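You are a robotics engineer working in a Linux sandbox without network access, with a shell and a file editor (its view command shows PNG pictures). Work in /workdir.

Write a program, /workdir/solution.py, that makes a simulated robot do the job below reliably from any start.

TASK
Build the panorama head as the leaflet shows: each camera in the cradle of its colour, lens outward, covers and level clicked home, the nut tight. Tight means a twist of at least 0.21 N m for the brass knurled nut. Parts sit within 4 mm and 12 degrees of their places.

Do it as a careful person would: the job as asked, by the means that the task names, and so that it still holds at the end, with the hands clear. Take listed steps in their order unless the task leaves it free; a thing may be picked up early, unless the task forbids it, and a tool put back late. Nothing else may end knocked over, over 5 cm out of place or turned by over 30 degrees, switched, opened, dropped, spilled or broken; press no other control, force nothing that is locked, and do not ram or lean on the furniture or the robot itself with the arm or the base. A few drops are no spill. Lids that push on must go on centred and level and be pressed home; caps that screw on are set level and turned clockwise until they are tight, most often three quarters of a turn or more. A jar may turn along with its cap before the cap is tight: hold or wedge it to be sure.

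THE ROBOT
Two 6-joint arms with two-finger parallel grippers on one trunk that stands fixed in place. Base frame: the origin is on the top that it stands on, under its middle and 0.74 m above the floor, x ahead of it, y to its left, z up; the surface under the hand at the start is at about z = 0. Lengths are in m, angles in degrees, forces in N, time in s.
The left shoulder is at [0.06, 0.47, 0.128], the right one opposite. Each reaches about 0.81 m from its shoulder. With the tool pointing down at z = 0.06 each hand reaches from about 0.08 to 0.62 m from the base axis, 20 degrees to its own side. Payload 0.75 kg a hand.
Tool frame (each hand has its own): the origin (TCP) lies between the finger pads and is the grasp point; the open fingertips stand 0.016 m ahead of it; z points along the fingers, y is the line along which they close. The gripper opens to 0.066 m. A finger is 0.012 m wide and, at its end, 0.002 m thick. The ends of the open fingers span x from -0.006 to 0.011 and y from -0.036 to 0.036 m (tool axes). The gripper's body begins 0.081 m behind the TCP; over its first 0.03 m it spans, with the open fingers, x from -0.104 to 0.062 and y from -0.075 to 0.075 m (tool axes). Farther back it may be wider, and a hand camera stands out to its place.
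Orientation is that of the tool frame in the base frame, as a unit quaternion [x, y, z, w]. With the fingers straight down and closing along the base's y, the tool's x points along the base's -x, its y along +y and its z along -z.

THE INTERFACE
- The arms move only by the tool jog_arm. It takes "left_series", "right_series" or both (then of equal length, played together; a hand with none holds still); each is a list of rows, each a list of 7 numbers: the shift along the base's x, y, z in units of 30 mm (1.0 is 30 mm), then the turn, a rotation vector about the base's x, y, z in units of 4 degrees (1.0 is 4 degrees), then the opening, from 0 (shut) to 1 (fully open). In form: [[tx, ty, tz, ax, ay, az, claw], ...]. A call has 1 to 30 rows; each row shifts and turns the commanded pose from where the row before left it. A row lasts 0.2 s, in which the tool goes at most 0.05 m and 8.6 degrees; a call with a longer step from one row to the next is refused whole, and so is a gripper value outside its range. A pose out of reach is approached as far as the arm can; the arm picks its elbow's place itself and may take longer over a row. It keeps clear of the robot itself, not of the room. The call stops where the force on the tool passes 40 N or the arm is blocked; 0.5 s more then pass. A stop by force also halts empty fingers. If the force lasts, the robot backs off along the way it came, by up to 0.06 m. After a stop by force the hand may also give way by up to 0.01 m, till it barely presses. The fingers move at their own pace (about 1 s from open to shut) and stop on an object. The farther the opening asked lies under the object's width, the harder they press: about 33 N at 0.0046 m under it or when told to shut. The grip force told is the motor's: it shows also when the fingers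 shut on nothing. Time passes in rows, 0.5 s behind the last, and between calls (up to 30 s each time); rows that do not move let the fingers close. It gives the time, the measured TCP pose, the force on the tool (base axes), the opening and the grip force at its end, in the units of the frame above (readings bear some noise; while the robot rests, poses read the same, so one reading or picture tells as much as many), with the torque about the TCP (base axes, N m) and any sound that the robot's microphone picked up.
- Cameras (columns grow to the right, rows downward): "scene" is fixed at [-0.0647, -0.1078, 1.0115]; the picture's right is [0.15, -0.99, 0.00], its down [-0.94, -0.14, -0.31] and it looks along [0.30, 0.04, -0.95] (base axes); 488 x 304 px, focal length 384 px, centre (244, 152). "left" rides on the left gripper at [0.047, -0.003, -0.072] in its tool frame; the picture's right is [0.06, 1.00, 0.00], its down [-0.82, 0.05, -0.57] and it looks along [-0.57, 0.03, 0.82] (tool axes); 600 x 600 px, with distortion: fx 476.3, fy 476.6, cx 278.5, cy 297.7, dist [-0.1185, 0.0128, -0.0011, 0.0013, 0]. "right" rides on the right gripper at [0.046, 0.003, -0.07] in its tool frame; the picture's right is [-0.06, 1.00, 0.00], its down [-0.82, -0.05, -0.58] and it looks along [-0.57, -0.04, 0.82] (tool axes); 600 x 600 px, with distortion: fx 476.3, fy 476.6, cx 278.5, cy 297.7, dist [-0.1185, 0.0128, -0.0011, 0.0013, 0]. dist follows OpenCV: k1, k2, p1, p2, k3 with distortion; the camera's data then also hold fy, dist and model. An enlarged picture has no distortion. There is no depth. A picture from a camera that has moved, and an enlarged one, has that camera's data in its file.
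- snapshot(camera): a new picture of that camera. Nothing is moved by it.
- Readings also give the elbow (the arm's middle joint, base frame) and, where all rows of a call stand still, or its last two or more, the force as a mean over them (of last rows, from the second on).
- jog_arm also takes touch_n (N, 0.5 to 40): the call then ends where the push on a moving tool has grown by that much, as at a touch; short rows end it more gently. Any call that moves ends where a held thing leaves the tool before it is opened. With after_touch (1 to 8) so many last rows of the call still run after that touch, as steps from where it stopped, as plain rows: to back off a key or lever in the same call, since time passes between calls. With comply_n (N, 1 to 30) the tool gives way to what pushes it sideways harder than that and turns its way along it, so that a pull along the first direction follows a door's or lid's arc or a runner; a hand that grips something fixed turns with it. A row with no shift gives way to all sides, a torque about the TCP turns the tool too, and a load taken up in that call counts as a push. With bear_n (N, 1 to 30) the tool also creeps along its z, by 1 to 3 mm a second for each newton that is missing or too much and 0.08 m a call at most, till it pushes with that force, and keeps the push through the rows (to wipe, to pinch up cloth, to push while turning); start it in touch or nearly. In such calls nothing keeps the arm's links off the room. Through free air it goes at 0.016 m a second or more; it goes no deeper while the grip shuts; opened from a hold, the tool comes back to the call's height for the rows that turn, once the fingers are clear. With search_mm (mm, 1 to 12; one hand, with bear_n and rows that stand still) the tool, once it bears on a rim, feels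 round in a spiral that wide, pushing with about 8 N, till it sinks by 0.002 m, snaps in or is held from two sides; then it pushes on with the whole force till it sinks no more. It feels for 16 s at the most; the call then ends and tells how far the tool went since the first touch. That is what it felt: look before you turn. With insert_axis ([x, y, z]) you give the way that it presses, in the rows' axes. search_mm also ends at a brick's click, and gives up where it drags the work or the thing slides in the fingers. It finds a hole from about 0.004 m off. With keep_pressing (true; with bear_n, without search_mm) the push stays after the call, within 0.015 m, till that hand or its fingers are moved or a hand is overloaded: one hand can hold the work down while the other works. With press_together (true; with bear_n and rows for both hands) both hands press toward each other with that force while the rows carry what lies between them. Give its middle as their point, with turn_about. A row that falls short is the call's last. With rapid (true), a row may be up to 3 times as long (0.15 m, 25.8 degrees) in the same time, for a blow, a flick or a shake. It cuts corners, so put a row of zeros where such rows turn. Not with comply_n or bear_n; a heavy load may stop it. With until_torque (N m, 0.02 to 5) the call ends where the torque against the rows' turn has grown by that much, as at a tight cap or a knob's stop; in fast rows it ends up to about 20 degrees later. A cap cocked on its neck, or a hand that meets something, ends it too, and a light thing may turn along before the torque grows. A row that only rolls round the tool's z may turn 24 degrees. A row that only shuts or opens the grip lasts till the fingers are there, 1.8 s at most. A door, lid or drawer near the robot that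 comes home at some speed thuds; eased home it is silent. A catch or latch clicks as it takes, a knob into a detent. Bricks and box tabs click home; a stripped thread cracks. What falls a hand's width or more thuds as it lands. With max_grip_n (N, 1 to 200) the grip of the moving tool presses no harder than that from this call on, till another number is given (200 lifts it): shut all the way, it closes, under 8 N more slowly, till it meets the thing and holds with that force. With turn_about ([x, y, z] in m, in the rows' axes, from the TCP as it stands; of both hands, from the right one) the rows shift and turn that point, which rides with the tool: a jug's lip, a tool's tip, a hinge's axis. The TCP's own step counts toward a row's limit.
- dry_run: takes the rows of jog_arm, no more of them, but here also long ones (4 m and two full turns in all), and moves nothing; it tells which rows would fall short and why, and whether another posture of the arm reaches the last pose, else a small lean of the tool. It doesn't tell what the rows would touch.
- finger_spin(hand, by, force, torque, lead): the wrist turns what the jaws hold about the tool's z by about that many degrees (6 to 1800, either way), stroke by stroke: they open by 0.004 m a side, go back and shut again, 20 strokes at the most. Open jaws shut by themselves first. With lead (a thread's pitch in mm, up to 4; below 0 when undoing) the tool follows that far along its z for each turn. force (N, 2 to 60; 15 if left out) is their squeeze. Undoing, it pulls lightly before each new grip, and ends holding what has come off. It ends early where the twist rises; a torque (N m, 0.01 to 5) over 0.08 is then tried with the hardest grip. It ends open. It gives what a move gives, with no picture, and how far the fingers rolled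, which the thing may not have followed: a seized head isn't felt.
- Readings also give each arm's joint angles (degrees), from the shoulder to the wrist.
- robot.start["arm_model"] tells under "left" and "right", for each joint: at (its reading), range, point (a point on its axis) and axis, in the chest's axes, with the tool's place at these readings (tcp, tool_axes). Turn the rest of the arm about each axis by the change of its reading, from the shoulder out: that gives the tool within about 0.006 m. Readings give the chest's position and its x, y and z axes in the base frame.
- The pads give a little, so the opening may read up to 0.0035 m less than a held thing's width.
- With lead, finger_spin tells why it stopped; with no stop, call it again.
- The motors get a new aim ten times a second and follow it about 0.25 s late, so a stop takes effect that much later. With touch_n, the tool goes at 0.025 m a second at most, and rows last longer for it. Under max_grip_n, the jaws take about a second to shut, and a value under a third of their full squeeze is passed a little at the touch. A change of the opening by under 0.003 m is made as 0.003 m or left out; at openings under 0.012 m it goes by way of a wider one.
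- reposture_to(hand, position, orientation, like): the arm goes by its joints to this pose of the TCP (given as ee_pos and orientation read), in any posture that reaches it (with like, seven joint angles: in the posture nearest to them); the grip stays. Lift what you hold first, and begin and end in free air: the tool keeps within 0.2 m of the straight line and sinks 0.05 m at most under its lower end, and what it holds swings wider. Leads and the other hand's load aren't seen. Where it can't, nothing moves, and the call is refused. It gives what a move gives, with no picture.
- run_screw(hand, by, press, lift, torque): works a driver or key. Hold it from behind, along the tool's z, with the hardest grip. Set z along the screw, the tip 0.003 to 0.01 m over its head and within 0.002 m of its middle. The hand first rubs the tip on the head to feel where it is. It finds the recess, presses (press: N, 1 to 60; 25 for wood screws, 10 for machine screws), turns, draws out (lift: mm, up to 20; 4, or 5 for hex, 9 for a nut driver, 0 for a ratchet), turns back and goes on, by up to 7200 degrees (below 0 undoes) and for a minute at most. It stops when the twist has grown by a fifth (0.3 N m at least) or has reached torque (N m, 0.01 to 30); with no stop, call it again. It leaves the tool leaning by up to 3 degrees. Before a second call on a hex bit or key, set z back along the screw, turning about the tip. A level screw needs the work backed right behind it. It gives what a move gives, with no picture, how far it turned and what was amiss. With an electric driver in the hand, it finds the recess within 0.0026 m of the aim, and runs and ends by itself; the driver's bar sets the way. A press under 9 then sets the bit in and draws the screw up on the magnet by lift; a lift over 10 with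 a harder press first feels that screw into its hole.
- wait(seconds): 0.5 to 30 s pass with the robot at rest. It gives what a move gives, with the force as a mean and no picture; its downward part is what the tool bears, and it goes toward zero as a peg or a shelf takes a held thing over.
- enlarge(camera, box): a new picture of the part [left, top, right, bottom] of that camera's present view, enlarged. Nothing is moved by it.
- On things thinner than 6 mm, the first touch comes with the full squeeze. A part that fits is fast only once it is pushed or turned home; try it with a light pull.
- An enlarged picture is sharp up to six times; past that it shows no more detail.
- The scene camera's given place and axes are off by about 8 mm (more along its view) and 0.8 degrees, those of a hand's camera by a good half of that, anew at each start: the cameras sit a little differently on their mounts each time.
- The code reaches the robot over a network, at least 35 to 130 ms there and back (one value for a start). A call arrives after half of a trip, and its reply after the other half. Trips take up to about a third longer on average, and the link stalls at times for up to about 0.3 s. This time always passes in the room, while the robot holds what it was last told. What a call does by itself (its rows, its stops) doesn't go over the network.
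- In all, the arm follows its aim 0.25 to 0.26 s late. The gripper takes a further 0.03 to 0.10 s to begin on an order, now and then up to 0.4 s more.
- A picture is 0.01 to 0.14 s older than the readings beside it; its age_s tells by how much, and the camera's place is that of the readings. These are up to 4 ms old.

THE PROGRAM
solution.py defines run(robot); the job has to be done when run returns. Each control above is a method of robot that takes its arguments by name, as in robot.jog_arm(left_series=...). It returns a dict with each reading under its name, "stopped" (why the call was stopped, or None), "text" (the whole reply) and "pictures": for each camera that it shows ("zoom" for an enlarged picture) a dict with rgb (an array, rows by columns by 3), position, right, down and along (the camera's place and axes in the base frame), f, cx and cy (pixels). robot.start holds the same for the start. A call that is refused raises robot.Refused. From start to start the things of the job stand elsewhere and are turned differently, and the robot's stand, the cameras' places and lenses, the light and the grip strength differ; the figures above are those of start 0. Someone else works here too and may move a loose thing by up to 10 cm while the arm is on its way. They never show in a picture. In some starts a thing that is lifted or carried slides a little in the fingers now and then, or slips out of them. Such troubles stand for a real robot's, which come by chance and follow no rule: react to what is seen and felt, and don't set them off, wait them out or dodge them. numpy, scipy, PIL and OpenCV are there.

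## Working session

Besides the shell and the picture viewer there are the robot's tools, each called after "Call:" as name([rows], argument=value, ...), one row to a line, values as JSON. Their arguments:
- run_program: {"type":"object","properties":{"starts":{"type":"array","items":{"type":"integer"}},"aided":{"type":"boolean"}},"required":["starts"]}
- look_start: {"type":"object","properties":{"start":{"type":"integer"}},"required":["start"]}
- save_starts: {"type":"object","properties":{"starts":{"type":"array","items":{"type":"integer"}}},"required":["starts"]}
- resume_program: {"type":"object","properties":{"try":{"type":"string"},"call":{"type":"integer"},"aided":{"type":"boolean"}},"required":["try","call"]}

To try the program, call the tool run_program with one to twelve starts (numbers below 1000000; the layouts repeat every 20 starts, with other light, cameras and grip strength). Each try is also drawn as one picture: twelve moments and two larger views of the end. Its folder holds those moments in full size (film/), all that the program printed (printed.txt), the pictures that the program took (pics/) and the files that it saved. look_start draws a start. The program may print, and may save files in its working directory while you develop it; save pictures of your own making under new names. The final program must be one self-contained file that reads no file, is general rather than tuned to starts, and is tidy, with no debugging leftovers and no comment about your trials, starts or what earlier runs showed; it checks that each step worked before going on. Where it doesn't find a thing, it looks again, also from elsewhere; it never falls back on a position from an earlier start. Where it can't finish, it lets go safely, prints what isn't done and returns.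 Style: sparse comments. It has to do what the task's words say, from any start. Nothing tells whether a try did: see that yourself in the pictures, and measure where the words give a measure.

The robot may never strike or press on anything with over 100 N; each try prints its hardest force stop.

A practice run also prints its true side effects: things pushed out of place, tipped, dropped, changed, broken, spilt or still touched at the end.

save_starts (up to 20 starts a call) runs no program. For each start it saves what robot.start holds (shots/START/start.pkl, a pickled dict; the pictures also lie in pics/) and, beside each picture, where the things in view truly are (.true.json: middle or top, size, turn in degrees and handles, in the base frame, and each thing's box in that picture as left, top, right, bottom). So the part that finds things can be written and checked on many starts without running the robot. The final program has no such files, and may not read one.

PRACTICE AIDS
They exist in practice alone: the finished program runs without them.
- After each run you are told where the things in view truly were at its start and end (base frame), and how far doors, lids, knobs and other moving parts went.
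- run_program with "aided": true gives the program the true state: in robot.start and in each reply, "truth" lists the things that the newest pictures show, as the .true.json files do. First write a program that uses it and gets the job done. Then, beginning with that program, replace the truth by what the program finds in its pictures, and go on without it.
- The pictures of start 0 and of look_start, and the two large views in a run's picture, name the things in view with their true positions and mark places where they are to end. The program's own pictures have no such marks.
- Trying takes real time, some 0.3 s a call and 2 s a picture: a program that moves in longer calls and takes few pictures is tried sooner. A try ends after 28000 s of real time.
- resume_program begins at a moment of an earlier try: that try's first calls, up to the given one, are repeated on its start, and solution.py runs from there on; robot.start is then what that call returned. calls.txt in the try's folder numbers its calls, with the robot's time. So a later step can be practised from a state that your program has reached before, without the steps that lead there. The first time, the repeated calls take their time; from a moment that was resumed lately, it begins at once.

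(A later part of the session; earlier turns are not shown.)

```bash
cd /workdir/dev && cat g_find.py
```

```text
# --------------------------------------------------------------- searching

def plan_grid(x_range, y_range, z, step):
    x, y = np.meshgrid(np.arange(*x_range, step), np.arange(*y_range, step), indexing="ij")
    return np.dstack([x, y, np.full_like(x, z)])


TABLE = plan_grid((-0.03, 0.58), (-0.48, 0.49), 0.01, 0.03).reshape(-1, 3)


def coverage(camera, fingers):
    """How well a hand's camera shows each point of the table, past the fingers."""
    X = apply(inv(camera), TABLE)
    distance = np.linalg.norm(X, axis=1)
    rays = X / np.maximum(X[:, 2:], 1e-3)
    framed = np.abs(rays[:, :2]).max(1) < 0.6
    framed[framed] = fingers.cast(rays[framed])[2] < 0
    return framed * np.clip((0.6 - distance) / 0.15, 0, 1) * np.clip((camera[2, 3] / distance - 0.5) / 0.2, 0, 1)


def resample(view, points):
    """The picture's colours at points of the room, and which of these it shows."""
    X = apply(inv(view.at), points)
    uv = view.project(X)
    return view.sample(uv), view.inside(uv, 1) & (X[..., 2] > 0.01)


def find_head(view):
    """The likeliest pose of the head in a picture, by the three coloured frames, and its score."""
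    step = 2.5 * MM
    grid = plan_grid((0.05, 0.62), (-0.3, 0.3), 0.02, step)
    rgb, shown = resample(view, grid)
    maps = {colour: cv2.dilate((likeness(rgb, colour, view.light) * shown).astype(np.float32), np.ones((3, 3)))
            for colour in CRADLES}
    best = (-1.0, None)
    for yaw in np.arange(0, 360, 6) * DEG:
        scores = []
        for colour, at in CRADLES.items():
            rim, hole = np.zeros((2, 71, 71), np.float32)
            for image, ring, width in ((rim, oblong(63, 31, 2, 0), 1), (hole, oblong(44, 8, 2, 0), -1)):
                corners = apply(pose(R=rz(yaw)) @ at, ring * MM)[:, 1::-1] / step + 35
                cv2.drawContours(image, [np.round(corners).astype(np.int32)], 0, 1.0, width)
            scores.append(cv2.filter2D(maps[colour], -1, rim / rim.sum() - 0.5 * hole / hole.sum()))
        total = np.mean(scores, 0) * 0.6 + np.min(scores, 0) * 0.4
        i, j = np.unravel_index(total.argmax(), total.shape)
        if total[i, j] > best[0]:
            best = (float(total[i, j]), pose([*grid[i, j, :2], 0], rz(yaw)))
    return best[1], best[0]


def find_leaflet(views):
    """The leaflet's board: the slope on which the pictures' fine detail agrees."""
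    step = 4 * MM
    feet, sides, ups = np.arange(0.42, 0.64, step / 2), np.arange(-0.44, 0.44, step), np.arange(0.01, 0.15, step)
    x, y, s = np.meshgrid(feet, sides, ups, indexing="ij")
    points = np.stack([x + s * math.cos(SLOPE), y, s * math.sin(SLOPE)], -1).reshape(len(feet), -1, 3)
    total, squares, count = np.zeros((3, *points.shape[:2]), np.float32)
    for view in views:
        grey = np.log(view.rgb.mean(2) + 20)
        detail = np.tanh((cv2.GaussianBlur(grey, (0, 0), 2) - cv2.GaussianBlur(grey, (0, 0), 6)) / 0.05)
        X = apply(inv(view.at), points)
        uv = view.project(X).astype(np.float32)
        free = cv2.remap(view.free, uv[..., 0] / 2, uv[..., 1] / 2, cv2.INTER_NEAREST) * (X[..., 2] > 0.05)
        value = cv2.remap(detail, uv[..., 0], uv[..., 1], cv2.INTER_LINEAR) * free
        total, squares, count = total + value, squares + value ** 2, count + free
    agreed = ((total ** 2 - squares) / (count * (count - 1) + 2)).reshape(x.shape).mean(2)
    window = np.ones(int(0.42 / step))
    best = (0.0, None)
    for yaw, k in itertools.product(np.arange(-12, 12.1, 0.5) * DEG, range(len(feet))):
        rows = np.clip(np.round(k - sides * math.tan(yaw) * 2 / step).astype(int), 0, len(feet) - 1)
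        sums = np.convolve(agreed[rows, np.arange(len(sides))], window, "same") / len(window)
        if sums.max() > best[0]:
            middle = np.mean(sides[sums > 0.985 * sums.max()])
            best = (sums.max(), easel([feet[k] - middle * math.tan(yaw), middle], yaw, 0.48))
    return best[1], best[0]


MARKS = {"cell": ["yellow"], "cover": ["black"], "clamp": ["orange"], "nut": ["brass"], "level": ["lime", "white"],
         "tube": ["bore", "edge"], **{colour + " camera": [colour] for colour in COLOURS}}
FLAT = spread(np.array([4, 4, 0.5]) * MM, np.array([0.1, 0.1, 3]) * DEG)
LAYERS = PAINTS[:PAINT["finger"]] + ("edge", "tray")


def evidence(view):
    """At half size, how far each pixel speaks for or against each paint and an edge, from -1 to 1."""
    rgb = cv2.resize(view.rgb, None, fx=0.5, fy=0.5, interpolation=cv2.INTER_AREA)
    like = {paint: likeness(rgb, paint, view.light) for paint in LAYERS[:PAINT["bore"]]}
    peak, grey = rgb.max(2) / view.light, rgb.mean(2)
    like["brass"] = like["knurl"] = np.maximum(like["brass"], like["knurl"])
    like["yellow"] *= np.clip((peak - 0.28) / 0.15, 0, 1)
    like["black"] = np.maximum(like["black"], np.clip((0.42 - peak) / 0.15, 0, 1) * (1 - like["green"] - like["blue"]))
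    around = cv2.medianBlur(np.clip(grey, 0, 255).astype(np.uint8), 41) + 5.0
    like["white"] *= 0.45 + 0.55 * np.clip((grey / around - 1.02) / 0.1, 0, 1)
    like["steel"] = 0.25 + 0.25 * like["steel"]
    like["bore"] = np.clip((0.62 - grey / view.light) / 0.25, 0, 1)
    logs = np.log(cv2.GaussianBlur(rgb, (0, 0), 0.7) + 20)
    slope = np.hypot(cv2.Sobel(logs, -1, 1, 0), cv2.Sobel(logs, -1, 0, 1)).max(2) / 8
    like["edge"] = 0.25 + 0.75 * np.clip((slope - 0.015) / 0.05, 0, 1)
    green = cv2.GaussianBlur(logs[..., 1] - (logs[..., 0] + logs[..., 2]) / 2, (0, 0), 1.2)
    like["tray"] = np.clip((green - 0.02) / 0.04, 0, 1)
    return np.array([np.round(200 * like[layer] - 100) for layer in LAYERS], np.int8)


def directions(count):
    k = np.arange(count) + 0.5
    z, turn = 1 - 2 * k / count, k * math.pi * (3 - math.sqrt(5))
    return np.c_[np.sqrt(1 - z * z) * np.cos(turn), np.sqrt(1 - z * z) * np.sin(turn), z]


WAYS = directions(240)


@functools.cache
def aspects(mesh):
    """For each way of looking at a mesh: points on it about its centre, their layers and the area of each."""
    distance, size = 0.35, 48
    view = View(dict(rgb=np.zeros((4 * size, 4 * size, 3)), f=1.85 * size * distance / mesh.radius, cx=2 * size, cy=2 * size,
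                     right=EX, down=EY, along=EZ, position=np.zeros(3)))
    rays = view.rays(np.mgrid[:size, :size].reshape(2, -1).T * 4.0)
    points, layers, areas = [], [], []
    for way in WAYS:
        R = rot(unit(np.cross(way, -EZ)) * math.acos(-way[2]))
        T = pose(distance * EZ - R @ mesh.centre, R)
        backdrop = Backdrop([(mesh, T)])
        depth, paint, body = backdrop.cast(rays)
        hits = np.flatnonzero(body == 0)
        some = hits[(np.arange(64) * 0.618034 % 1 * len(hits)).astype(int)]
        rim = contour(view, mesh, T, backdrop, 64).points
        points.append(np.vstack([apply(inv(T), rays[some] * depth[some, None]), rim[np.arange(32) * len(rim) // 32]]) - mesh.centre)
        layers.append(np.r_[paint[some], [LAYERS.index("edge")] * 32])
        area = len(hits) * (4 * distance / view.f) ** 2
        areas.append(np.r_[[area / 64] * 64, [math.sqrt(area) * 10 * MM / 32] * 32])
    return np.array(points, np.float32), np.array(layers), np.array(areas, np.float32) / MM ** 2


def full_score(mesh):
    _, layers, areas = aspects(mesh)
    return (areas * np.select([layers == PAINT["white"], layers == PAINT["steel"]], [0.4, 0], 1)).sum(1).mean()


def rotations(vectors):
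    angle = np.linalg.norm(vectors, axis=1)[:, None, None] + 1e-9
    K = np.cross(vectors[:, None], -UP) / angle
    return UP + np.sin(angle) * K + (1 - np.cos(angle)) * K @ K


class Search:
    """Finds things in a set of calibrated pictures."""

    def __init__(self, scene, views):
        self.scene, self.views = scene, views
        self.random = np.random.default_rng(len(views))
        fixtures = [apply(at, np.vstack([oblong(2 * half[0], 2 * half[1], radius, z) for z in np.linspace(-half[2], half[2], 25)]))
                    for at, half, radius in scene.fixtures]
        for view in views:
            fingers = [apply(view.tool @ pose([0, side * view.opening / 2, 0]), mesh.verts) for side, mesh in FINGERS.items()]
            view.free = (self.cover(view, fingers + fixtures, 4) == 0).astype(np.float32)
            view.evidence = evidence(view) * (view.free > 0)

    @staticmethod
    def cover(view, hulls, margin):
        """A mask, at half size, of the hulls of sets of points."""
        mask, eye = np.zeros(view.size[::-1] // 2, np.uint8), inv(view.at)
        for points in hulls:
            X = apply(eye, points)
            X = X[X[:, 2] > 0.005]
            if len(X) > 2:
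                cv2.fillConvexPoly(mask, cv2.convexHull(np.clip(view.project(X) / 2, -9999, 9999).astype(np.int32)), 1)
        return cv2.dilate(mask, np.ones((2 * margin + 1, 2 * margin + 1)))

    def hide(self, thing):
        """A known thing may hide any other, and its own colours and edges speak for no other."""
        mesh, T = thing.kind.mesh, thing.T
        corners = apply(T, mesh.verts)[mesh.tris]
        floor = np.isin(mesh.labels, [PAINT["steel"], PAINT["tray"]]) & (corners[:, 0, 2] < 0.02) & (mesh.normals[:, 2] > 0.99)
        for view in self.views:
            shown = (mesh.normals @ apply(inv(T), view.at[:3, 3]) > mesh.levels) & ~floor
            for label in set(mesh.labels[shown]):
                mask = self.cover(view, corners[shown & (mesh.labels == label)], 1) > 0
                own = {PAINTS[label], "edge", "bore", "white"} | (WARM if PAINTS[label] in WARM else set())
                own |= {"black"} if PAINTS[label] not in ("white", "tray") else set()
                view.evidence[:, mask] = np.maximum(view.evidence[:, mask], 0) * [[layer not in own] for layer in LAYERS]

    def votes(self, grid, layer):
        """How well the pictures agree that a layer shows at the points of a grid."""
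        total, count = np.zeros((2, *grid.shape[:2]), np.float32)
        for view in self.views:
            X = apply(inv(view.at), grid)
            u, v = np.moveaxis((view.project(X) / 2 - 0.25).astype(np.float32), -1, 0)
            image = view.evidence[LAYERS.index(layer)].astype(np.float32) / 100
            weight = (X[..., 2] > 0.03) * np.minimum(0.35 / np.linalg.norm(X, axis=-1), 1) ** 2
            total += cv2.remap(image, u, v, cv2.INTER_LINEAR) * weight
            count += cv2.remap(view.free, u, v, cv2.INTER_LINEAR) * weight
        return total / (count + 0.7)

    def witnesses(self, middle, radius, count):
        """The pictures that show a place best."""
        def worth(view):
            X = apply(inv(view.at), middle + 0.7 * radius * WAYS[::12])
            uv = view.project(X)
            uv = uv[view.inside(uv, 1) & (X[:, 2] > 0.03)].astype(int) // 2
            return (view.free[uv[:, 1], uv[:, 0]].sum() / len(X)) ** 2 * min(0.3 / norm(X[0]), 1.2)
        ranked = sorted(((worth(view), k) for k, view in enumerate(self.views)), reverse=True)
        return [self.views[k] for value, k in ranked[:count] if value > 0.12]

    def find_trays(self):
        step = 3 * MM
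        grid = plan_grid((0, 0.7), (-0.5, 0.5), 6 * MM, step)
        votes, found = self.votes(grid, "tray"), []
        insets = np.array([-16, -6, -2, 2, 6, 16, 40])
        rings = np.array([outline(oblong(1, 1, 0, 0, 1)[::2], 0.07) * [213 - 2 * d, 273 - 2 * d, 0] for d in insets]) * MM

        def score(middles, turns):
            places = (rings.reshape(-1, 3) @ turns.transpose(0, 2, 1) + middles[:, None] - grid[0, 0]) / step
            values = cv2.remap(votes, *places[..., 1::-1].astype(np.float32).transpose(2, 0, 1), cv2.INTER_LINEAR)
            return (values.reshape(len(turns), len(insets), -1).mean(2) * np.sign(insets)).mean(1)

        broad = cv2.GaussianBlur(votes + 1, (0, 0), 0.06 / step, borderType=cv2.BORDER_CONSTANT)
        for _ in TRAY_KINDS:
            seed = grid[np.unravel_index(broad.argmax(), broad.shape)]
            middles = (seed + self.random.normal(0, 0.015, (360, 3))) * [1, 1, 0]
            middle, R, value = self.climb(score, middles, np.array(spins(360)), True)
            if value > 0.4:
                found.append(pose(middle, R))
            broad[np.linalg.norm(grid - middle, axis=2) < 0.22] = 0
        frames = np.array([apply(at, oblong(42, 21, 2, 10) * MM) for at in HOLDERS])
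        options = [(self.votes(apply(T @ pose(R=R), frames), "tray").mean(), k, T @ pose(R=R))
                   for k, T in enumerate(found) for R in spins(2)]
        _, first, holding = min(options, key=lambda option: option[0], default=(0, 0, None))
        self.scene.trays = [Thing(TRAY_KINDS[0], holding) if k == first else Thing(TRAY_KINDS[1], T) for k, T in enumerate(found)]

    def seeds(self, kind, count):
        """Points where the kind's colours show from all sides."""
        grids = np.array([plan_grid((-0.05, 0.66), (-0.56, 0.56), z * MM, 4 * MM) for z in (8, 16, 26, 40, 60)])
        allowed = Obstacles([self.scene.leaflet]).distances(grids.reshape(-1, 3))[0].reshape(grids.shape[:3]) > 2 * MM
        for layer in MARKS[kind.name]:
            votes = np.array([cv2.GaussianBlur(self.votes(grid, layer), (0, 0), 2.5 if layer == "edge" else 1.0)
                              for grid in grids]) + 1
            if layer == "bore":
                votes -= np.array([cv2.GaussianBlur(plane, (0, 0), 5) for plane in votes]) - 0.3
            votes *= allowed
            for _ in range(count):
                index = np.unravel_index(votes.argmax(), votes.shape)
                if votes[index] > 1:
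                    yield grids[index]
                votes[:, np.linalg.norm(grids[0, ..., :2] - grids[index][:2], axis=2) < 16 * MM] = 0

    def scores(self, mesh, middles, turns, views):
        """The area, in square mm, that speaks for each pose less what speaks against it."""
        points, layers, areas = aspects(mesh)
        total = 0.0
        for view in views:
            eye = inv(view.at)
            way = (((view.at[:3, 3] - middles)[:, None] @ turns)[:, 0] @ WAYS.T).argmax(1)
            X = points[way] @ (eye[:3, :3] @ turns).transpose(0, 2, 1).astype(np.float32) + apply(eye, middles)[:, None]
            uv = view.project(X)
            u, v = np.moveaxis((np.clip(uv, 0, view.size - 1) / 2 + 0.25).astype(int), -1, 0)
            total = total + (view.evidence[layers[way], v, u] * view.inside(uv) * areas[way]).sum(1)
        return total / (100 * len(views))

    def climb(self, score, middles, turns, level):
        """Improves many poses by random steps and keeps the best; level ones only slide and spin."""
        scores = score(middles, turns)
        for size in np.geomspace(1, 0.15, 16):
            keep = np.argsort(-scores)[:max(24, int(0.7 * len(scores)))]
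            middles, turns, scores = middles[keep], turns[keep], scores[keep]
            for _ in range(1 + 50 // len(keep)):
                steps = self.random.normal(0, size, (len(keep), 6)) * ([1, 1, 0, 0, 0, 1] if level else 1)
                steps *= self.random.random((len(keep), 2)).repeat(3, 1)
                moved, turned = middles + steps[:, :3] * 6 * MM, rotations(steps[:, 3:] * 14 * DEG) @ turns
                new = score(moved, turned)
                up = new > scores
                middles[up], turns[up], scores[up] = moved[up], turned[up], new[up]
        best = scores.argmax()
        return middles[best], turns[best], scores[best]

    def judge(self, kind, guess, views, doubt):
        """Fits a guess to the outlines; returns its merit, from 0 to about 1, and the thing."""
        middle, R, _ = guess
        thing = Thing(kind, pose(middle - R @ kind.mesh.centre, R))
        found = self.scene.fuse(views, thing, doubt, 3 * MM)
        share = self.scores(kind.mesh, thing.middle[None], thing.T[None, :3, :3], views)[0] / full_score(kind.mesh)
        sunk = max(0.0, -apply(thing.T, kind.mesh.verts)[:, 2].min() - 2 * MM)
        thing.dbg = (found, share)
        return 0.65 * found + 0.35 * min(share, 1) - max(0.0, 0.55 - found) - sunk / (20 * MM), thing

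    def identify(self, kind, seed):
        """The likeliest way in which a kind lies at a place, and its merit."""
        mesh, views = kind.mesh, self.witnesses(seed, kind.mesh.radius, 6)
        if len(views) < 2:
            return 0.0, None
        score = functools.partial(self.scores, mesh, views=views)
        guesses = []
        for rest in kind.rests:
            middles = np.tile(apply(kind.resting(seed, rest, self.scene.floor(seed[:2])), mesh.centre), (72, 1))
            middles[24:, :2] += self.random.normal(0, 0.3 * mesh.radius, (48, 2))
            guesses.append(self.climb(score, middles, np.array([R @ rest for R in spins(24)] * 3), True))
        top = max(guesses, key=lambda guess: guess[2])
        options = []
        for k, guess in enumerate(guesses):
            if guess is top or guess[2] > 0.7 * top[2]:
                merit, thing = self.judge(kind, guess, views, spread(np.array([3, 3, 0.4]) * MM, np.array([0.5, 0.5, 8]) * DEG))
                options.append((merit + 0.04, thing))
        if max(merit for merit, _ in options) < 0.92:
            loose = [top]
            for _ in range(3):
                turns = rotations(WAYS[self.random.integers(len(WAYS), size=500)] * self.random.random((500, 1)) ** 0.4 * math.pi)
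                middles = top[0] + (seed - top[0]) * self.random.random((500, 1)) + self.random.normal(0, 2 * MM, (500, 3))
                loose.append(self.climb(score, middles, turns, False))
            options += [self.judge(kind, guess, views, spread(4 * MM, 10 * DEG)) for guess in loose]
        merit, best = max(options, key=lambda option: option[0])
        doubt = spread(np.array([2, 2, 0.5]) * MM, np.array([1, 1, 3]) * DEG)
        options = [self.judge(kind, (best.middle, best.T[:3, :3] @ R, 0), views, doubt) for R in [UP] + kind.twins]
        self.dbg = [(m, tilt_of(t.T), t.dbg) for m, t in options]
        return max(((merit - 0.08 * (tilt_of(thing.T) > 150 * DEG), thing) for merit, thing in options), key=lambda option: option[0])

    def taken(self, point):
        parts = [s for thing in self.scene.things for s in thing.solids()]
        return bool(parts) and Obstacles(parts).distances(point[None]).min() < 2 * MM

    def find(self, kind, count, least):
        """Adds up to so many things of a kind to the scene; returns where doubtful ones may lie."""
        doubtful = []
        for seed in self.seeds(kind, 2 * count + 4):
            merit, thing = (0.0, None) if count == 0 or self.taken(seed) else self.identify(kind, seed)
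            if thing: note("candidate", kind.name, merit, thing.middle / MM, tilt_of(thing.T) / DEG, thing.dbg, self.dbg)
            if merit > 0.66:
                count -= self.accept(thing)
            elif merit > 0.3:
                doubtful.append((merit, thing))
        for merit, thing in sorted(doubtful, key=lambda option: -option[0]):
            if count and merit > least:
                count -= self.accept(thing)
        return [thing.middle for _, thing in doubtful] if count else []

    def accept(self, thing):
        if self.taken(thing.middle):
            return False
        self.scene.things.append(thing)
        self.hide(thing)
        return True

    def confirms(self, thing):
        """Whether a thing is still in its place, as far as the pictures show that place."""
        views = self.witnesses(thing.middle, thing.kind.mesh.radius, 4)
        before = thing.local
        if len(views) < 2 or self.scene.fuse(views, thing, spread(np.array([3, 3, 1]) * MM, np.array([1, 1, 4]) * DEG)
                                             if thing is not self.scene.head else FLAT, 3 * MM) > 0.55:
            return True
        thing.local = before
        return False
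```

```bash
cd /workdir/dev && cat i_job.py x_common.py t10.py t9.py
```

```text
# --------------------------------------------------------------------- job

GRIP = 18.0


@dataclass
class Step:
    """A part, its seat on the head, and how far above that seat it first meets its guide."""
    name: str
    kind: Kind
    seat: np.ndarray
    entry: float
    base: "Step" = None
    clicks: bool = False
    thing: Thing = None


def leaflet_steps():
    steps = [Step("the spacer tube", KINDS["tube"], pose([0, 0, DECK]), POST_TOP - DECK),
             Step("the level", KINDS["level"], SOCKET, 7 * MM, clicks=True)]
    cameras = [Step(f"the {colour} camera", KINDS[colour + " camera"], CRADLES[colour], 13 * MM) for colour in COLOURS]
    cells = [Step(f"the cell of {step.name}", KINDS["cell"], pose([0, 0, 19 * MM]), 25 * MM, step) for step in cameras]
    covers = [Step(f"the cover of {step.name}", KINDS["cover"], pose([0, 0, 44 * MM]), 10 * MM, step, True)
              for step in cameras]
    top = DECK + 58 * MM
    return steps + cameras + cells + covers + [
        Step("the clamp", KINDS["clamp"], pose([0, 0, top]), POST_TOP - top),
        Step("the nut", KINDS["nut"], pose([0, 0, top + 18 * MM]), POST_TOP - top - 18 * MM)]


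class Job:
    def __init__(self, robot):
        self.robot = robot
        self.arms = [Arm(robot, "left"), Arm(robot, "right")]
        self.scene = Scene(self.arms)
        self.steps = leaflet_steps()

    # ---- moving about

    def held(self, arm):
        return next((thing for thing in self.scene.things if thing.parent is arm), None)

    def travel(self, arm, goal, alone=True):
        """Rises by the shoulder, crosses above everything and sinks to the joint angles."""
        if alone:
            self.park(self.arms[arm is self.arms[0]])
        thing = self.held(arm)
        points = hand_points(arm.opening)[0][::5]
        if thing:
            points = np.vstack([points, thing.corners(thing.local)])
        first, last = (raised(arm, q, points, CRUISE) for q in (arm.q, goal))
        lever = np.array([0.5, 0.5, 0.4, 0.3, 0.3, 0.2])
        path = []
        for a, b, pace in ((arm.q, first, 0.025), (first, last, 0.028 if thing else 0.04), (last, goal, 0.02)):
            if np.abs(b - a).max() > 0.01 * DEG:
                leg = a + np.outer(eased(int(1.3 * np.abs((b - a) * lever).max() / pace) + 3), b - a)
                path += [raised(arm, q, points, CRUISE) for q in leg] if b is last else list(leg)
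        if path and arm.follow(path):
            raise Setback("the arm was stopped on its way: " + arm.stopped)

    def park(self, arm):
        q = arm.solve(pose([0.26, 0.42 * arm.side, 0.2], pointing(0, 10 * DEG)))
        if np.abs(q - arm.q)[:3].max() > 8 * DEG:
            self.travel(arm, q, alone=False)

    def stances(self, arm, target, distances, leans, low=0.12):
        """Joint angles from which the camera sees a point, clear of the fingers."""
        turns = [rot(lean * DEG * rz(way) @ EX) for lean in leans for way in np.arange(8 if lean else 1) * 45 * DEG]
        tools = np.array([viewpoint(target, distance, R @ pointing(heading * DEG))
                          for R in turns for heading in range(0, 360, 30) for distance in distances])
        angles = arm.model.rough_joints(tools)
        obstacles, points = self.scene.obstacles(), hand_points(OPENING)[0][::9]
        return [(q, T) for q, T in zip(angles, tools) if posture_cost(q) < 4
                and apply(T, points)[:, 2].min() > low and obstacles.clearance(apply(T, points)) > 0.03]

    def lookouts(self, arm):
        """Postures high over the table, and how well each shows each point of it."""
        obstacles, points = self.scene.obstacles(), hand_points(OPENING)[0][::9]
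        fingers = Backdrop([(mesh, inv(arm.model.mount) @ pose([6 * MM, side * 27 * MM, 0])) for side, mesh in FINGERS.items()])
        options = []
        for waist, shoulder, elbow, lean in itertools.product(range(-15, 106, 15), (-40, -20, 0, 15, 30), (40, 60, 80, 100),
                                                              (0, 20, 40)):
            for roll in range(-150, 151, 50):
                q = np.radians([-arm.side * waist, shoulder, elbow, 0, 180 - lean - shoulder - elbow, roll])
                if posture_cost(q) > 2:
                    continue
                T = arm.model.tool(q)
                hand = apply(T, points)
                if hand[:, 2].min() > 0.17 and obstacles.clearance(hand) > 0.03:
                    options.append((q, coverage(T @ arm.model.mount, fingers)))
        return [np.array(column) for column in zip(*options)]

    def survey(self, arm, need, count):
        """Yields pictures of the places that most need looking at."""
        angles, cover = self.lookouts(arm)
        side = np.clip(0.5 + arm.side * TABLE[:, 1] / 0.2, 0, 1)
        for _ in range(count):
            best = (cover @ (need * side) / (1 + 0.1 * np.abs(angles - arm.q).max(1))).argmax()
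            arm.claw = 1.0
            self.travel(arm, angles[best])
            need *= 1 - 0.7 * cover[best]
            cover[np.abs(angles - angles[best])[:, :5].max(1) < 12 * DEG] *= 0.5
            yield arm.look()

    # ---- calibrating

    def sight_head(self):
        """The head's rough pose, from the fixed camera or, failing that, from the hands'."""
        for arm in self.arms:
            self.park(arm)
        pictures = [*self.robot.start["pictures"].values(), self.robot.snapshot(camera="scene")["pictures"]["scene"]]
        head, score = max((find_head(View(p, white_balance(p["rgb"]))) for p in pictures), key=lambda found: found[1])
        need = np.exp(-(TABLE[:, 1] / 0.2) ** 2)
        views = (view for arm in self.arms for view in self.survey(arm, need, 4))
        while score < 0.5 and (view := next(views, None)):
            head, score = max((head, score), find_head(view), key=lambda found: found[1])
        return head

    def calibrate(self):
        """Views the head from many sides with each hand, and so learns where the hands truly are."""
        survey, views = Survey(self.arms, self.sight_head()), []
        self.scene.leaflet = easel([survey.head[0, 3] + 0.11, 0])
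        weight, prior = np.linalg.inv(spread(0.5 * MM, 0.15 * DEG)), np.linalg.inv(spread(0.02, 5 * DEG))
        for arm in self.arms:
            good = misses = 0
            while good < 7:
                def worth(option):
                    J = survey.expect(arm, option[0])[1]
                    gain = np.linalg.slogdet(np.eye(6) + weight @ J @ survey.covariance @ J.T)[1]
                    tried = sum(view.arm is arm and norm(view.q - option[0]) < 25 * DEG for view in views)
                    return gain - 0.3 * np.abs(option[0] - arm.q).max() - 10 * tried
                self.travel(arm, max(self.stances(arm, survey.head[:3, 3] + [0, 0, 0.02], (0.24, 0.3),
                                                  (0, 15, 30) if good else (0, 10, 20), 0.15 if good else 0.18), key=worth)[0])
                view = arm.look()
                start = survey.expect(arm, view.q)[0] if good > 1 else inv(view.at) @ find_head(view)[0]
                fit = fit_pose(view, [(HEAD, np.eye(4))], start, prior, self.scene.bodies(view), (30, 16, 8, 4, 3), 700)
                views.append(view)
                note("sighting", arm.name, fit.found, survey.surprise(arm, view.q, fit))
                if fit.found > 0.7 and survey.surprise(arm, view.q, fit) < 60:
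                    survey.add(arm, view.q, fit)
                    good, misses = good + 1, 0
                elif (misses := misses + 1) == 3:
                    raise Setback("the head did not stay in sight")
        note("plausible", norm(np.r_[self.arms[0].model.values, self.arms[1].model.values] * survey.prior[3:] ** 0.5) ** 2)
        if sum(norm(arm.model.values / Calibration.SPREAD) ** 2 for arm in self.arms) > 100:
            raise Setback("the sightings of the head disagree")
        self.scene.head = Thing(HEAD_KIND, survey.head)
        for view in views:
            view.tool = view.arm.model.tool(view.q)
            view.at = view.tool @ view.arm.model.mount
        return views

    # ---- picking

    def inspect(self, arm, thing, wide=5 * MM):
        """Measures a loose thing anew; tells whether it is there."""
        view = arm.look(thing.corners(), margin=50)
        T, fit = self.scene.fit(view, thing, spread(np.array([5, 5, 1.5]) * MM, np.array([3, 3, 8]) * DEG), wide)
        note("inspect", thing, T, fit, view)
        if fit.found > 0.55:
            thing.put(T)
        return fit.found > 0.55

    def pick(self, thing, leg):
        arm = leg.arm
        _, tool, opening = leg.pick.choice(leg.grasp)
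        width, before = thing.kind.widths[leg.grasp], thing.middle
        arm.claw = opening / OPENING
        self.travel(arm, arm.solve(leg.pick.course(tool)[2]))
        hold = inv(thing.T) @ tool
        if not self.inspect(arm, thing):
            raise Setback("it is no longer where it was")
        if thing.kind.round:
            tool = shifted(tool, thing.middle - before)
        else:
            tool = thing.T @ hold
        for back, within in ((18 * MM, 1.5 * MM), (0, 1.0 * MM)):
            goal = tool @ pose([0, 0, -back])
            if arm.line(shifted(goal, [0, 0, 1.5 * MM]), 0.008) or arm.force[2] > 16:
                raise Setback("the fingers met something")
            worst = arm.settle(goal, PAD, within, 3 * MM if back else 1 * MM, 2 * DEG, 2 if back else 5)
        note("settled", worst, gap(tool, arm.T))
        self.inspect(arm, thing, 3 * MM)
        arm.grip(0, GRIP)
        note("grip", arm.opening, width)
        if abs(arm.opening - width + 1.5 * MM) > 3 * MM:
            raise Setback("the fingers did not close on it")
        thing.put(thing.T, arm)
        thing.local[1, 3] -= apply(thing.local @ hold, PAD)[1]
        if arm.line(shifted(arm.T, [0, 0, 18 * MM]), 0.008):
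            raise Setback("it did not come up: " + arm.stopped)

    # ---- placing

    def goal_of(self, step):
        return (step.base.thing.T if step.base else self.scene.head.T) @ step.seat

    def measure(self, arm, thing, step, wide):
        """One picture of the held thing and of the head under it."""
        scene, head = self.scene, self.scene.head
        around = self.goal_of(step)[:3, 3] + 0.05 * np.vstack([UP[:2], -UP[:2]])
        view = arm.look(np.vstack([thing.corners(), around]))
        T, fit = scene.fit(view, thing, np.array([2.5, 1, 2.5]) * MM, np.array([3, 6, 4]) * DEG, axes=view.tool[:3, :3],
                           wide=wide)
        note("in hand", thing, T, fit, view)
        if fit.found < 0.45:
            raise Setback("it is not in the fingers as it was")
        thing.put(T, arm)
        T, fit = scene.fit(view, head, np.array([1.5, 1.5, 0.7]) * MM, np.array([0.15, 0.15, 0.6]) * DEG, wide=wide)
        note("head", head, T, fit, view)
        if fit.found < 0.45:
            raise Setback("the head is not where it was")
        head.put(T)
        if step.base:
            base = step.base.thing
            T, fit = scene.fit(view, base, np.array([0.5, 0.5, 0.2]) * MM, np.array([0.3, 0.2, 0.8]) * DEG, wide=2 * MM)
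            note("base", base, T, fit, view)
            base.put(T, head)

    def seating(self, arm, thing, goal, entry):
        """The best of the equal poses in which the held thing can reach a goal."""
        options = Stances(arm, thing, goal, self.scene.obstacles(), entry, grasps=inv(thing.local)[None], upright=17 * DEG)
        if best_grasp([options])[0] is None:
            raise Setback("it cannot be fitted as it is held")
        return inv(goal) @ options.choice(0)[0]

    def insert(self, arm, thing, step):
        turn = self.seating(arm, thing, self.goal_of(step), step.entry)

        def tool(height):
            goal = self.goal_of(step) @ turn
            if thing.kind.round:
                goal = goal @ pose(R=rz(rotvec(goal[:3, :3].T @ wanted[:3, :3] @ thing.local[:3, :3])[2]))
            return shifted(goal, [0, 0, height]) @ inv(thing.local)

        def height():
            return thing.T[2, 3] - self.goal_of(step)[2, 3]

        def poised(above):
            q = arm.solve(tool(step.entry))
            if q is None:
                raise Setback("its place is out of reach")
            return arm.at_height(q, thing.local[:3, 3], self.goal_of(step)[2, 3] + step.entry + above)

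        wanted = self.goal_of(step) @ turn @ inv(thing.local)
        if thing.kind.name == "nut":
            wanted = wanted @ pose(R=rz(-155 * DEG - arm.solve(wanted)[5]))
        self.travel(arm, raised(arm, poised(HOVER), thing.corners(thing.local), CRUISE))
        self.measure(arm, thing, step, 5 * MM)
        arm.follow(arm.q + np.outer(eased(10), poised(9 * MM) - arm.q))
        self.measure(arm, thing, step, 2.5 * MM)
        point = thing.local[:3, 3]
        worst = arm.settle(tool(step.entry), point, 0.4 * MM, ahead=True, tries=10)
        note("aimed", worst, height())
        arm.follow([arm.at_height(arm.q, point, self.goal_of(step)[2, 3] + step.entry + h) for h in np.array([5, 3]) * MM], fine=True)
        worst = arm.settle(tool(step.entry), point, 0.4 * MM, ahead=True, tries=5)
        note("aimed", worst, height(), gap(self.goal_of(step) @ turn, thing.T), truth=thing)
        arm.follow([arm.at_height(arm.q, point, self.goal_of(step)[2, 3] + step.entry - h) for h in np.array([-1, 1, 3, 5]) * MM],
                   fine=True, touching=True, rest=2)
        note("entered", height(), gap(self.goal_of(step) @ turn, thing.T), arm.force, truth=thing)
        if thing.kind.name == "nut":
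            return
        while height() > 14 * MM:
            arm.line(tool(max(height() - 25 * MM, 8 * MM)), 0.005, touching=True, rest=2)
            note("down", height(), gap(self.goal_of(step) @ turn, thing.T), arm.force)
            if arm.force[2] > 14:
                raise Setback("it does not go in")
        arm.line(tool(-1 * MM), 0.003, touching=True, rest=2)
        note("seated", height(), gap(self.goal_of(step) @ turn, thing.T), arm.force, truth=thing)
        for force in (10, 15, 20, 25, 30) if step.clicks else (6,):
            arm.bear(-force * EZ, point)
            note("borne", force, height(), gap(self.goal_of(step) @ turn, thing.T), arm.force, said(arm), truth=thing)
            if "heard" in arm.text:
                break
        arm.bear(-2 * EZ, point)
        thing.put(self.goal_of(step) @ turn, self.scene.head)
        step.thing = thing
        self.release(arm)
        view = arm.look(thing.corners(), margin=60)
        T, fit = self.scene.fit(view, thing, np.array([1, 1, 2]) * MM, 1.5 * DEG, wide=4 * MM)
        note("after", thing, T, fit, view, truth=thing)

    def release(self, arm):
        arm.grip(arm.opening + 9 * MM)
        arm.follow(arm.q + np.outer(eased(6), arm.at_height(arm.q, PAD, apply(arm.T, PAD)[2] + 22 * MM) - arm.q))

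    def set_down(self, arm, thing, stop):
        goal = stop @ self.seating(arm, thing, stop, 5 * MM)
        self.travel(arm, arm.solve(shifted(goal, [0, 0, 20 * MM]) @ inv(thing.local)))
        view = arm.look(thing.corners())
        T, fit = self.scene.fit(view, thing, np.array([2.5, 1, 2.5]) * MM, np.array([3, 6, 4]) * DEG, axes=view.tool[:3, :3])
        note("in hand", thing, T, fit, view)
        thing.put(T, arm)
        tool = goal @ inv(thing.local)
        arm.line(shifted(tool, [0, 0, 5 * MM]), 0.006)
        arm.settle(shifted(tool, [0, 0, 4 * MM]), thing.local[:3, 3], 2 * MM, 2 * MM)
        arm.line(shifted(tool, [0, 0, -1.5 * MM]), 0.003, touching=True)
        note("set down", gap(goal, thing.T), arm.force, truth=thing)
        thing.put(goal)
        self.release(arm)

    def do(self, step):
        while step.thing is None:
            loose = [thing for thing in self.scene.things if thing.kind is step.kind and thing.parent is None]
            leg, thing = min(((plan_carry(self.scene, thing, self.goal_of(step), step.entry), thing) for thing in loose),
                             key=lambda option: option[0].cost)
            if leg.arm is None:
                raise Setback("no way to carry it was found")
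            note("PLAN", step.name, leg.arm.name, leg.cost, leg.stopover is not None, math.degrees(math.acos(-leg.pick.choice(leg.grasp)[1][2, 2])))
            self.pick(thing, leg)
            if leg.stopover is None:
                self.insert(leg.arm, thing, step)
                return leg.arm, thing
            self.set_down(leg.arm, thing, leg.stopover)


import pickle, time, os, sys
np.set_printoptions(precision=1, suppress=True, linewidth=200)
LOG, CALLS, CTX = [], [], {}
def keep(view, **k):
    LOG.append(dict(jpg=cv2.imencode('.jpg', np.clip(view.rgb[..., ::-1], 0, 255).astype(np.uint8), [1, 95])[1], f=view.f, c=view.c, at=view.at, q=view.q, tool=view.tool, opening=view.opening, arm=view.arm.name, call=len(CALLS), **k))
def dump(**k):
    pickle.dump(dict(log=LOG, calls=CALLS, first=CTX.get('first', 0), **k), open('log.pkl', 'wb'))
class Recorder:
    def __init__(self, robot): self._r = robot; self.start = robot.start; self.Refused = robot.Refused; self.truth = robot.start.get('truth')
    def __getattr__(self, name):
        def call(**k):
            r = getattr(self._r, name)(**k); self.truth = r.get('truth') or self.truth
            CALLS.append((name, k, {a: b for a, b in r.items() if a not in ('pictures',)})); return r
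        return call
def said(arm):
    return [l for l in arm.text.split('\n') if not l.startswith(('left', 'right', 'chest', 'time', 'stops so'))]
def fmt(x):
    if isinstance(x, np.ndarray) and x.shape == (6,): return str(x / [MM, MM, MM, DEG, DEG, DEG])
    if isinstance(x, float): return '%.1f' % (x / MM) + 'mm' if abs(x) < 0.11 else '%.2f' % x
    return str(x)
def note(what, *a, truth=None):
    if a and isinstance(a[0], Thing):
        thing, T, fit, view = a; g = gap(thing.T, T)
        keep(view, what=what, kind=thing.kind.name, T=T, T0=thing.T, found=fit.found, scene=[(t.kind.name, t.T) for t in CTX['job'].scene.standing() + [t for t in CTX['job'].scene.things if t.parent is view.arm]])
        s = '#%d %s found %.2f/%d %s' % (len(LOG) - 1, thing.kind.name, fit.found, fit.points, fmt(g))
    else: s = ' '.join(map(fmt, a))
    if truth is not None and CTX['job'].robot.truth and 'G' in CTX:
        c = apply(inv(CTX['G']), truth.middle); t = min((t for t in CTX['job'].robot.truth if truth.kind.name.split()[-1] in t['name'].split()[-1]), key=lambda t: norm(c - t['centre']), default=None)
        if t: s += ' | true-est %s tilt %s z %s' % ((t['centre'] - c) / MM, t.get('tilt'), t.get('foot_top_z'))
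    print('%4d %s %s' % (len(CALLS), what, s))
def truth_frame(head, truth):
    t = [t for t in truth if t['name'] == 'round steel head'][0]
    return head @ inv(pose([t['centre'][0], t['centre'][1], 0], rz(t['yaw'] * DEG)))
def things_from_truth(scene, truth, G):
    for t in truth:
        if 'yaw' not in t: continue
        n = t['name']; last = n.split()[-1]; key = n.split()[0] + ' camera' if last == 'camera' else last
        R = rz(t['yaw'] * DEG)
        if last == 'tray': scene.trays.append(Thing(TRAY_KINDS['parts' in n], G @ pose([*t['centre'][:2], 0], R)))
        elif key in KINDS: scene.things.append(Thing(KINDS[key], G @ KINDS[key].resting(t['centre'], R, t['foot_top_z'][0])))
POINTS = {}
def checkpoint(job):
    sc = job.scene; owner = lambda t: None if t.parent is None else 'head' if t.parent is sc.head else job.arms.index(t.parent)
    POINTS[len(CALLS) + CTX.get('first', 0)] = pickle.dumps(dict(
        start=CTX['start'], G=CTX.get('G'), arms=[(a.model.values, a.aim, a.bias, a.claw) for a in job.arms], head=sc.head.T, fixtures=sc.fixtures, leaflet=sc.leaflet,
        trays=[(TRAY_KINDS.index(t.kind), t.local) for t in sc.trays], things=[(t.kind.name, t.local, owner(t)) for t in sc.things],
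        steps=[None if s.thing is None else sc.things.index(s.thing) for s in job.steps]))
    pickle.dump(POINTS, open('points.pkl', 'wb')); print('checkpoint', len(CALLS) + CTX.get('first', 0))
def small_start(start):
    s = {k: v for k, v in start.items() if k != 'pictures'}
    s['pictures'] = {k: dict(v, rgb=v['rgb'][::2, ::2].copy()) for k, v in start['pictures'].items()}
    return s
def restore(robot, run, call):
    d = pickle.loads(pickle.load(open('/workdir/runs/%s/points.pkl' % run, 'rb'))[call]); now = robot.start
    robot.start = CTX['start'] = d['start']; CTX['G'] = d['G']; CTX['first'] = call; job = CTX['job'] = Job(robot); sc = job.scene
    for a, (a.model.values, a.aim, a.bias, a.claw) in zip(job.arms, d['arms']): a.take(now)
    sc.head = Thing(HEAD_KIND, d['head']); sc.fixtures = d['fixtures']; sc.leaflet = d.get('leaflet', sc.leaflet); sc.trays = [Thing(TRAY_KINDS[k], T) for k, T in d['trays']]
    sc.things = [Thing(KINDS[n], T, None if o is None else sc.head if o == 'head' else job.arms[o]) for n, T, o in d['things']]
    for s, k in zip(job.steps, d['steps']): s.thing = None if k is None else sc.things[k]
    return job


def run(robot):
    robot = Recorder(robot); job = CTX['job'] = Job(robot); CTX['start'] = small_start(robot.start)
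    truth = robot.start['truth']; out = sys.stdout; sys.stdout = open('notes.txt', 'w')
    try:
        for arm in job.arms: arm.reposture(arm.q)
        for k in range(3):
            try: views = job.calibrate(); break
            except Setback as e: print('SETBACK', e, file=out)
        CTX['G'] = truth_frame(job.scene.head.T, robot.truth); checkpoint(job)
        need = (job.scene.obstacles().distances(TABLE)[:3].min(0) > 0) * 1.0
        for arm in job.arms[::-1]: views += list(job.survey(arm, need, 6))
        for v in views: keep(v)
    finally:
        sys.stdout.close(); sys.stdout = out
        dump(values=[a.model.values for a in job.arms], G=CTX.get('G'), truth=[t for c in CALLS for t in c[2].get('truth') or []][::-1] + truth)


def nut_truth(robot):
    t = [t for t in robot.truth if 'nut' in t['name']]
    return (t[0]['yaw'], t[0]['tilt'], t[0]['foot_top_z'], [t['yaw'] for t in robot.truth if 'head' in t['name']]) if t else None


def roll(arm, by, **options):
    n = int(abs(by) / 20) + 1
    return arm.jog([np.r_[0, 0, 0, arm.aim[:3, 2] * by * DEG / n]] * n + [STILL] * 3, **options)


def run(robot):
    robot = Recorder(robot); job = restore(robot, '019_start2', 224)
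    try:
        arm = job.arms[1]; nut = job.held(arm); point = nut.local[:3, 3]
        def tell(what): print(what, 'q5 %.1f z %.1f' % (arm.q[5] / DEG, nut.T[2, 3] / MM), 'lead %.2f' % (arm.slack[5] / DEG), 'M %.2f' % (arm.moment @ arm.T[:3, 2]), '%.1f' % (arm.opening / MM), nut_truth(robot), said(arm))
        keep(arm.look())
        goal = pose(job.scene.head.T[:3, 3] + [0, 0, 110 * MM], arm.T[:3, :3]); arm.line(goal); print(arm.settle(goal, PAD * EZ))
        arm.grip(0, GRIP); tell('shut')
        for k in range(40):
            roll(arm, 8); tell('r')
            if abs(arm.moment[2]) > 0.12: break
        checkpoint(job)
        for k in range(12):
            roll(arm, 4); tell('t')
        arm.grip(0, 200); tell('hard')
        for k in range(14):
            roll(arm, 5); tell('t')
        arm.grip(42 * MM); tell('open')
    finally:
        dump(values=[a.model.values for a in job.arms], G=CTX.get('G'))
```

```bash
cd /workdir/dev && cat lib.py ds.py q5.py q7.py off.py see.py last.sh t8.py; ls ../runs | tail -30; ls ../start0/pics
```

```text
import sys,pickle,time,os,json,glob
sys.path.insert(0,'/workdir/dev')
from mont import mont
for f in ('a_geom','b_mesh','c_shapes','d_fit','e_arm','f_scene','g_find','h_plan','i_job','dbg'):
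    if os.path.exists(f'/workdir/dev/{f}.py'): exec(compile(open(f'/workdir/dev/{f}.py').read(),f,'exec'))
np.set_printoptions(precision=2,suppress=True,linewidth=170)
S={'left':np.array([0.06,0.47,0.128]),'right':np.array([0.06,-0.47,0.128])}
def show(ims,cols,size=None): mont([i[...,::-1] for i in ims],cols,size)
from off import *
RUNS=['021_start0']+['022_start%d'%k for k in (1,3,5,8,13,14,17,18,19)]
class A:
    def __init__(s,name): s.name=name; s.shoulder=S[name]
def load(run):
    L=pickle.load(open(f'/workdir/runs/{run}/log.pkl','rb'))
    P=pickle.load(open(f'/workdir/runs/{run}/points.pkl','rb'));d=pickle.loads(P[max(P)])
    arms={n:A(n) for n in S}
    views=[view_of(l,arms[l['arm']]) for l in L['log'] if 'what' not in l]
    sc=Scene(list(arms.values()));sc.head=Thing(HEAD_KIND,d['head'])
    seen=[];
    for t in L['truth']:
        if 'yaw' not in t: continue
        if not any(t['name']==s['name'] and norm(np.array(t['centre'])-s['centre'])<0.012 for s in seen): seen.append(t)
    return sc,views,L['G'],seen
if __name__=='__main__':
    sc,views,G,truth=load(RUNS[int(sys.argv[1])])
    print(len(views));
    for t in truth: print(t['name'],t['centre'],t['yaw'],t.get('tilt'),t['foot_top_z'])
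    show([np.clip(views[int(k)].rgb,0,255).astype(np.uint8) for k in sys.argv[2:]],2)
def truths(truth,G):
    o=[]
    for t in truth:
        n=t['name'];last=n.split()[-1];key=n.split()[0]+' camera' if last=='camera' else last
        if key in KINDS: o.append((key,apply(G,t['centre']),t['yaw'],t.get('tilt')))
    return o
def desc(kind,T,tr):
    c=apply(T,(kind.mesh.verts.min(0)+kind.mesh.verts.max(0))/2);t=min(tr,key=lambda t:norm(t[1]-c))
    return '%s d%.0f tilt %.0f/%s yaw %.0f/%.0f'%(t[0] if t[0]!=kind.name else '=',norm(t[1]-c)/MM,tilt_of(T)/DEG,t[3],math.atan2(T[1,0],T[0,0])/DEG,t[2])
from ds import *
import lib
ORDER=['blue camera','green camera','red camera','clamp','cell','nut','cover','level','tube']
C=[];lib.note=lambda *a:C.append(a)
for run in [RUNS[int(k)] for k in sys.argv[1].split(',')]:
    sc,views,G,truth=load(run);tr=truths(truth,G);t0=time.time();C.clear()
    s=Search(sc,views)
    sc.leaflet=find_leaflet(views)[0];s.find_trays()
    for t in sc.standing(): s.hide(t)
    t1=time.time();o=[]
    for kind in map(KINDS.get,ORDER):
        n=3 if kind.name in('cell','cover') else 1
        s.find(kind,n,0.6);got=[t for t in sc.things if t.kind is kind]
        if len(got)<n: o.append('MISSING '+kind.name)
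        for t in got:
            d=desc(kind,t.T,tr).split();e=float(d[-5][1:]);a,b=map(float,d[-3].split('/'))
            if d[0]!='=' or e>(22 if kind.name=='clamp' else 2) or abs(a-b)>3: o.append(kind.name+' '+' '.join(d))
    print(run,'%.0f %.0f'%(t1-t0,time.time()-t1),' '.join('%s%.2f'%(c[1][:3],c[2]) for c in C if c[2]<0.8));print('    ',o)
from ds import *
for run in [RUNS[int(k)] for k in sys.argv[1].split(',')]:
    sc,views,G,truth=load(run);tr=truths(truth,G)
    s=Search(sc,views);s.find_trays()
    for t in sc.standing(): s.hide(t)
    o=[];done=[]
    for n,c,yaw,tilt in tr:
        if ('camera' in n or n=='cell') and not tilt and not any(norm(c-d)<0.02 for d in done):
            done.append(c);kind=KINDS[n];R=G[:3,:3]@rz(yaw*DEG);c=c+R@[0,0.003*('camera' in n),0];w=s.witnesses(c,kind.mesh.radius,6)
            r=[s.judge(kind,(c,R@F,0),w,spread(np.array([2, 2, 0.5]) * MM, np.array([1, 1, 3]) * DEG))[1] for F in [UP]+kind.twins];r=[(t.dbg[0],sc.colouring(w,t)) for t in r]
            o.append(n[:3]+' '+'%+d/%+.1f'%tuple(100*(np.array(r[-1])-r[0])))
    print(run,' | '.join(o))
from lib import *
exec(open('/workdir/dev/x_common.py').read())
class Dummy: pass
def offline(run,call):
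    L=pickle.load(open(f'/workdir/runs/{run}/log.pkl','rb'));r=Dummy();r.start=L['calls'][call-1-L.get('first',0)][2]
    if 'left_ee_pos' not in r.start: r.start=[c[2] for c in L['calls'][:call] if 'left_ee_pos' in c[2]][-1]
    return restore(r,run,call),L
def view_of(l,arm=None):
    v=View.__new__(View);v.rgb=cv2.imdecode(l['jpg'],1)[...,::-1].astype(np.float32);v.f,v.c,v.at,v.q,v.tool,v.opening=(l[k] for k in('f','c','at','q','tool','opening'))
    v.size=np.array(v.rgb.shape[1::-1]);v.light=float(np.percentile(v.rgb[::6,::6].mean(2),80));v.arm=arm;return v
ALL=dict(KINDS,head=HEAD_KIND,**{k.name:k for k in TRAY_KINDS})
def fingers(v): return [(m,inv(v.at)@v.tool@pose([0,s*v.opening/2,0])) for s,m in FINGERS.items()]
def rundir(n): return sorted(glob.glob('/workdir/runs/%s*'%n))[0]
def scene_of(l):
    class A: pass
    sc=Scene([]);v=view_of(l,A());sc.arms=[v.arm];v.arm.T=v.tool;thing=None
    for n,T in l['scene']:
        t=Thing(ALL[n],T)
        if n=='head': sc.head=t
        elif 'tray' in n: sc.trays.append(t)
        else: sc.things.append(t)
        if n==l['kind'] and np.allclose(T,l['T0']): thing=t
    return sc,v,thing
from off import *
L=pickle.load(open(rundir(sys.argv[1])+'/log.pkl','rb'))['log'];ims=[]
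for i in map(int,sys.argv[2:]):
    l=L[i];v=view_of(l)
    im=draw(v,[(ALL[l['kind']].mesh,inv(v.at)@l['T'])] if 'T' in l else [],fingers(v),count=220)
    cv2.putText(im,'%d %s %s %.2f'%(i,l.get('what'),l.get('kind'),l.get('found',0)),(5,20),0,0.6,(255,0,255),2);ims.append(im)
show(ims,min(3,len(ims)) if len(ims)!=4 else 2,520)
ls -d /workdir/runs/*_start$1 | tail -1


def nut_truth(robot):
    t = [t for t in robot.truth if 'nut' in t['name']]
    return (t[0]['centre'], t[0]['yaw'], t[0]['tilt'], t[0]['foot_top_z']) if t else None


def roll(arm, by, **options):
    n = int(abs(by) / 20) + 1
    return arm.jog([np.r_[0, 0, 0, arm.aim[:3, 2] * by * DEG / n]] * n + [STILL] * 2, **options)


def run(robot):
    robot = Recorder(robot); job = restore(robot, '016_start2', 101)
    try:
        KINDS['nut'].grasps[:, :3, 3] += KINDS['nut'].grasps[:, :3, 0] * 3.2 * MM
        KINDS['nut'].costs += 20 * (1 + KINDS['nut'].grasps[:, 2, 2]) * 100
        arm, nut = job.do(job.steps[-1]); point = nut.local[:3, 3]
        print('local', nut.local[:3, 3] / MM, np.degrees(arm.q))
        def tell(what): print(what, 'q5 %.1f z %.1f' % (arm.q[5] / DEG, nut.T[2, 3] / MM), 'lead %.2f' % (arm.slack[5] / DEG), arm.force, 'M %.2f' % arm.moment[2], '%.1f' % (arm.opening / MM), nut_truth(robot), said(arm))
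        for f in (4, 4):
            arm.bear(-f * EZ, point); tell('borne')
        checkpoint(job)
        for stroke in range(2):
            for k in range(8):
                roll(arm, 39); tell('roll')
                if k % 3 == 2: arm.bear(-4 * EZ, point); tell('borne')
            checkpoint(job)
            if stroke == 0:
                arm.bear(-1 * EZ, point); arm.grip(42 * MM); tell('open'); roll(arm, -312); tell('back'); keep(arm.look()); arm.grip(0, GRIP); tell('shut')
    finally:
        dump(values=[a.model.values for a in job.arms], G=CTX.get('G'))
006_start10
007_start10
008_start13
008_start3
008_start6
009_start0
009_start14
010_start2
011_start2
012_start2
013_start27
013_start3
014_start2
015_start2
016_start2
017_start2
018_start2
019_start2
020_start2
021_start0
021_start18
022_start1
022_start13
022_start14
022_start17
022_start18
022_start19
022_start3
022_start5
022_start8
000_left.json
000_left.png
000_right.json
000_right.png
000_scene.json
000_scene.png
```

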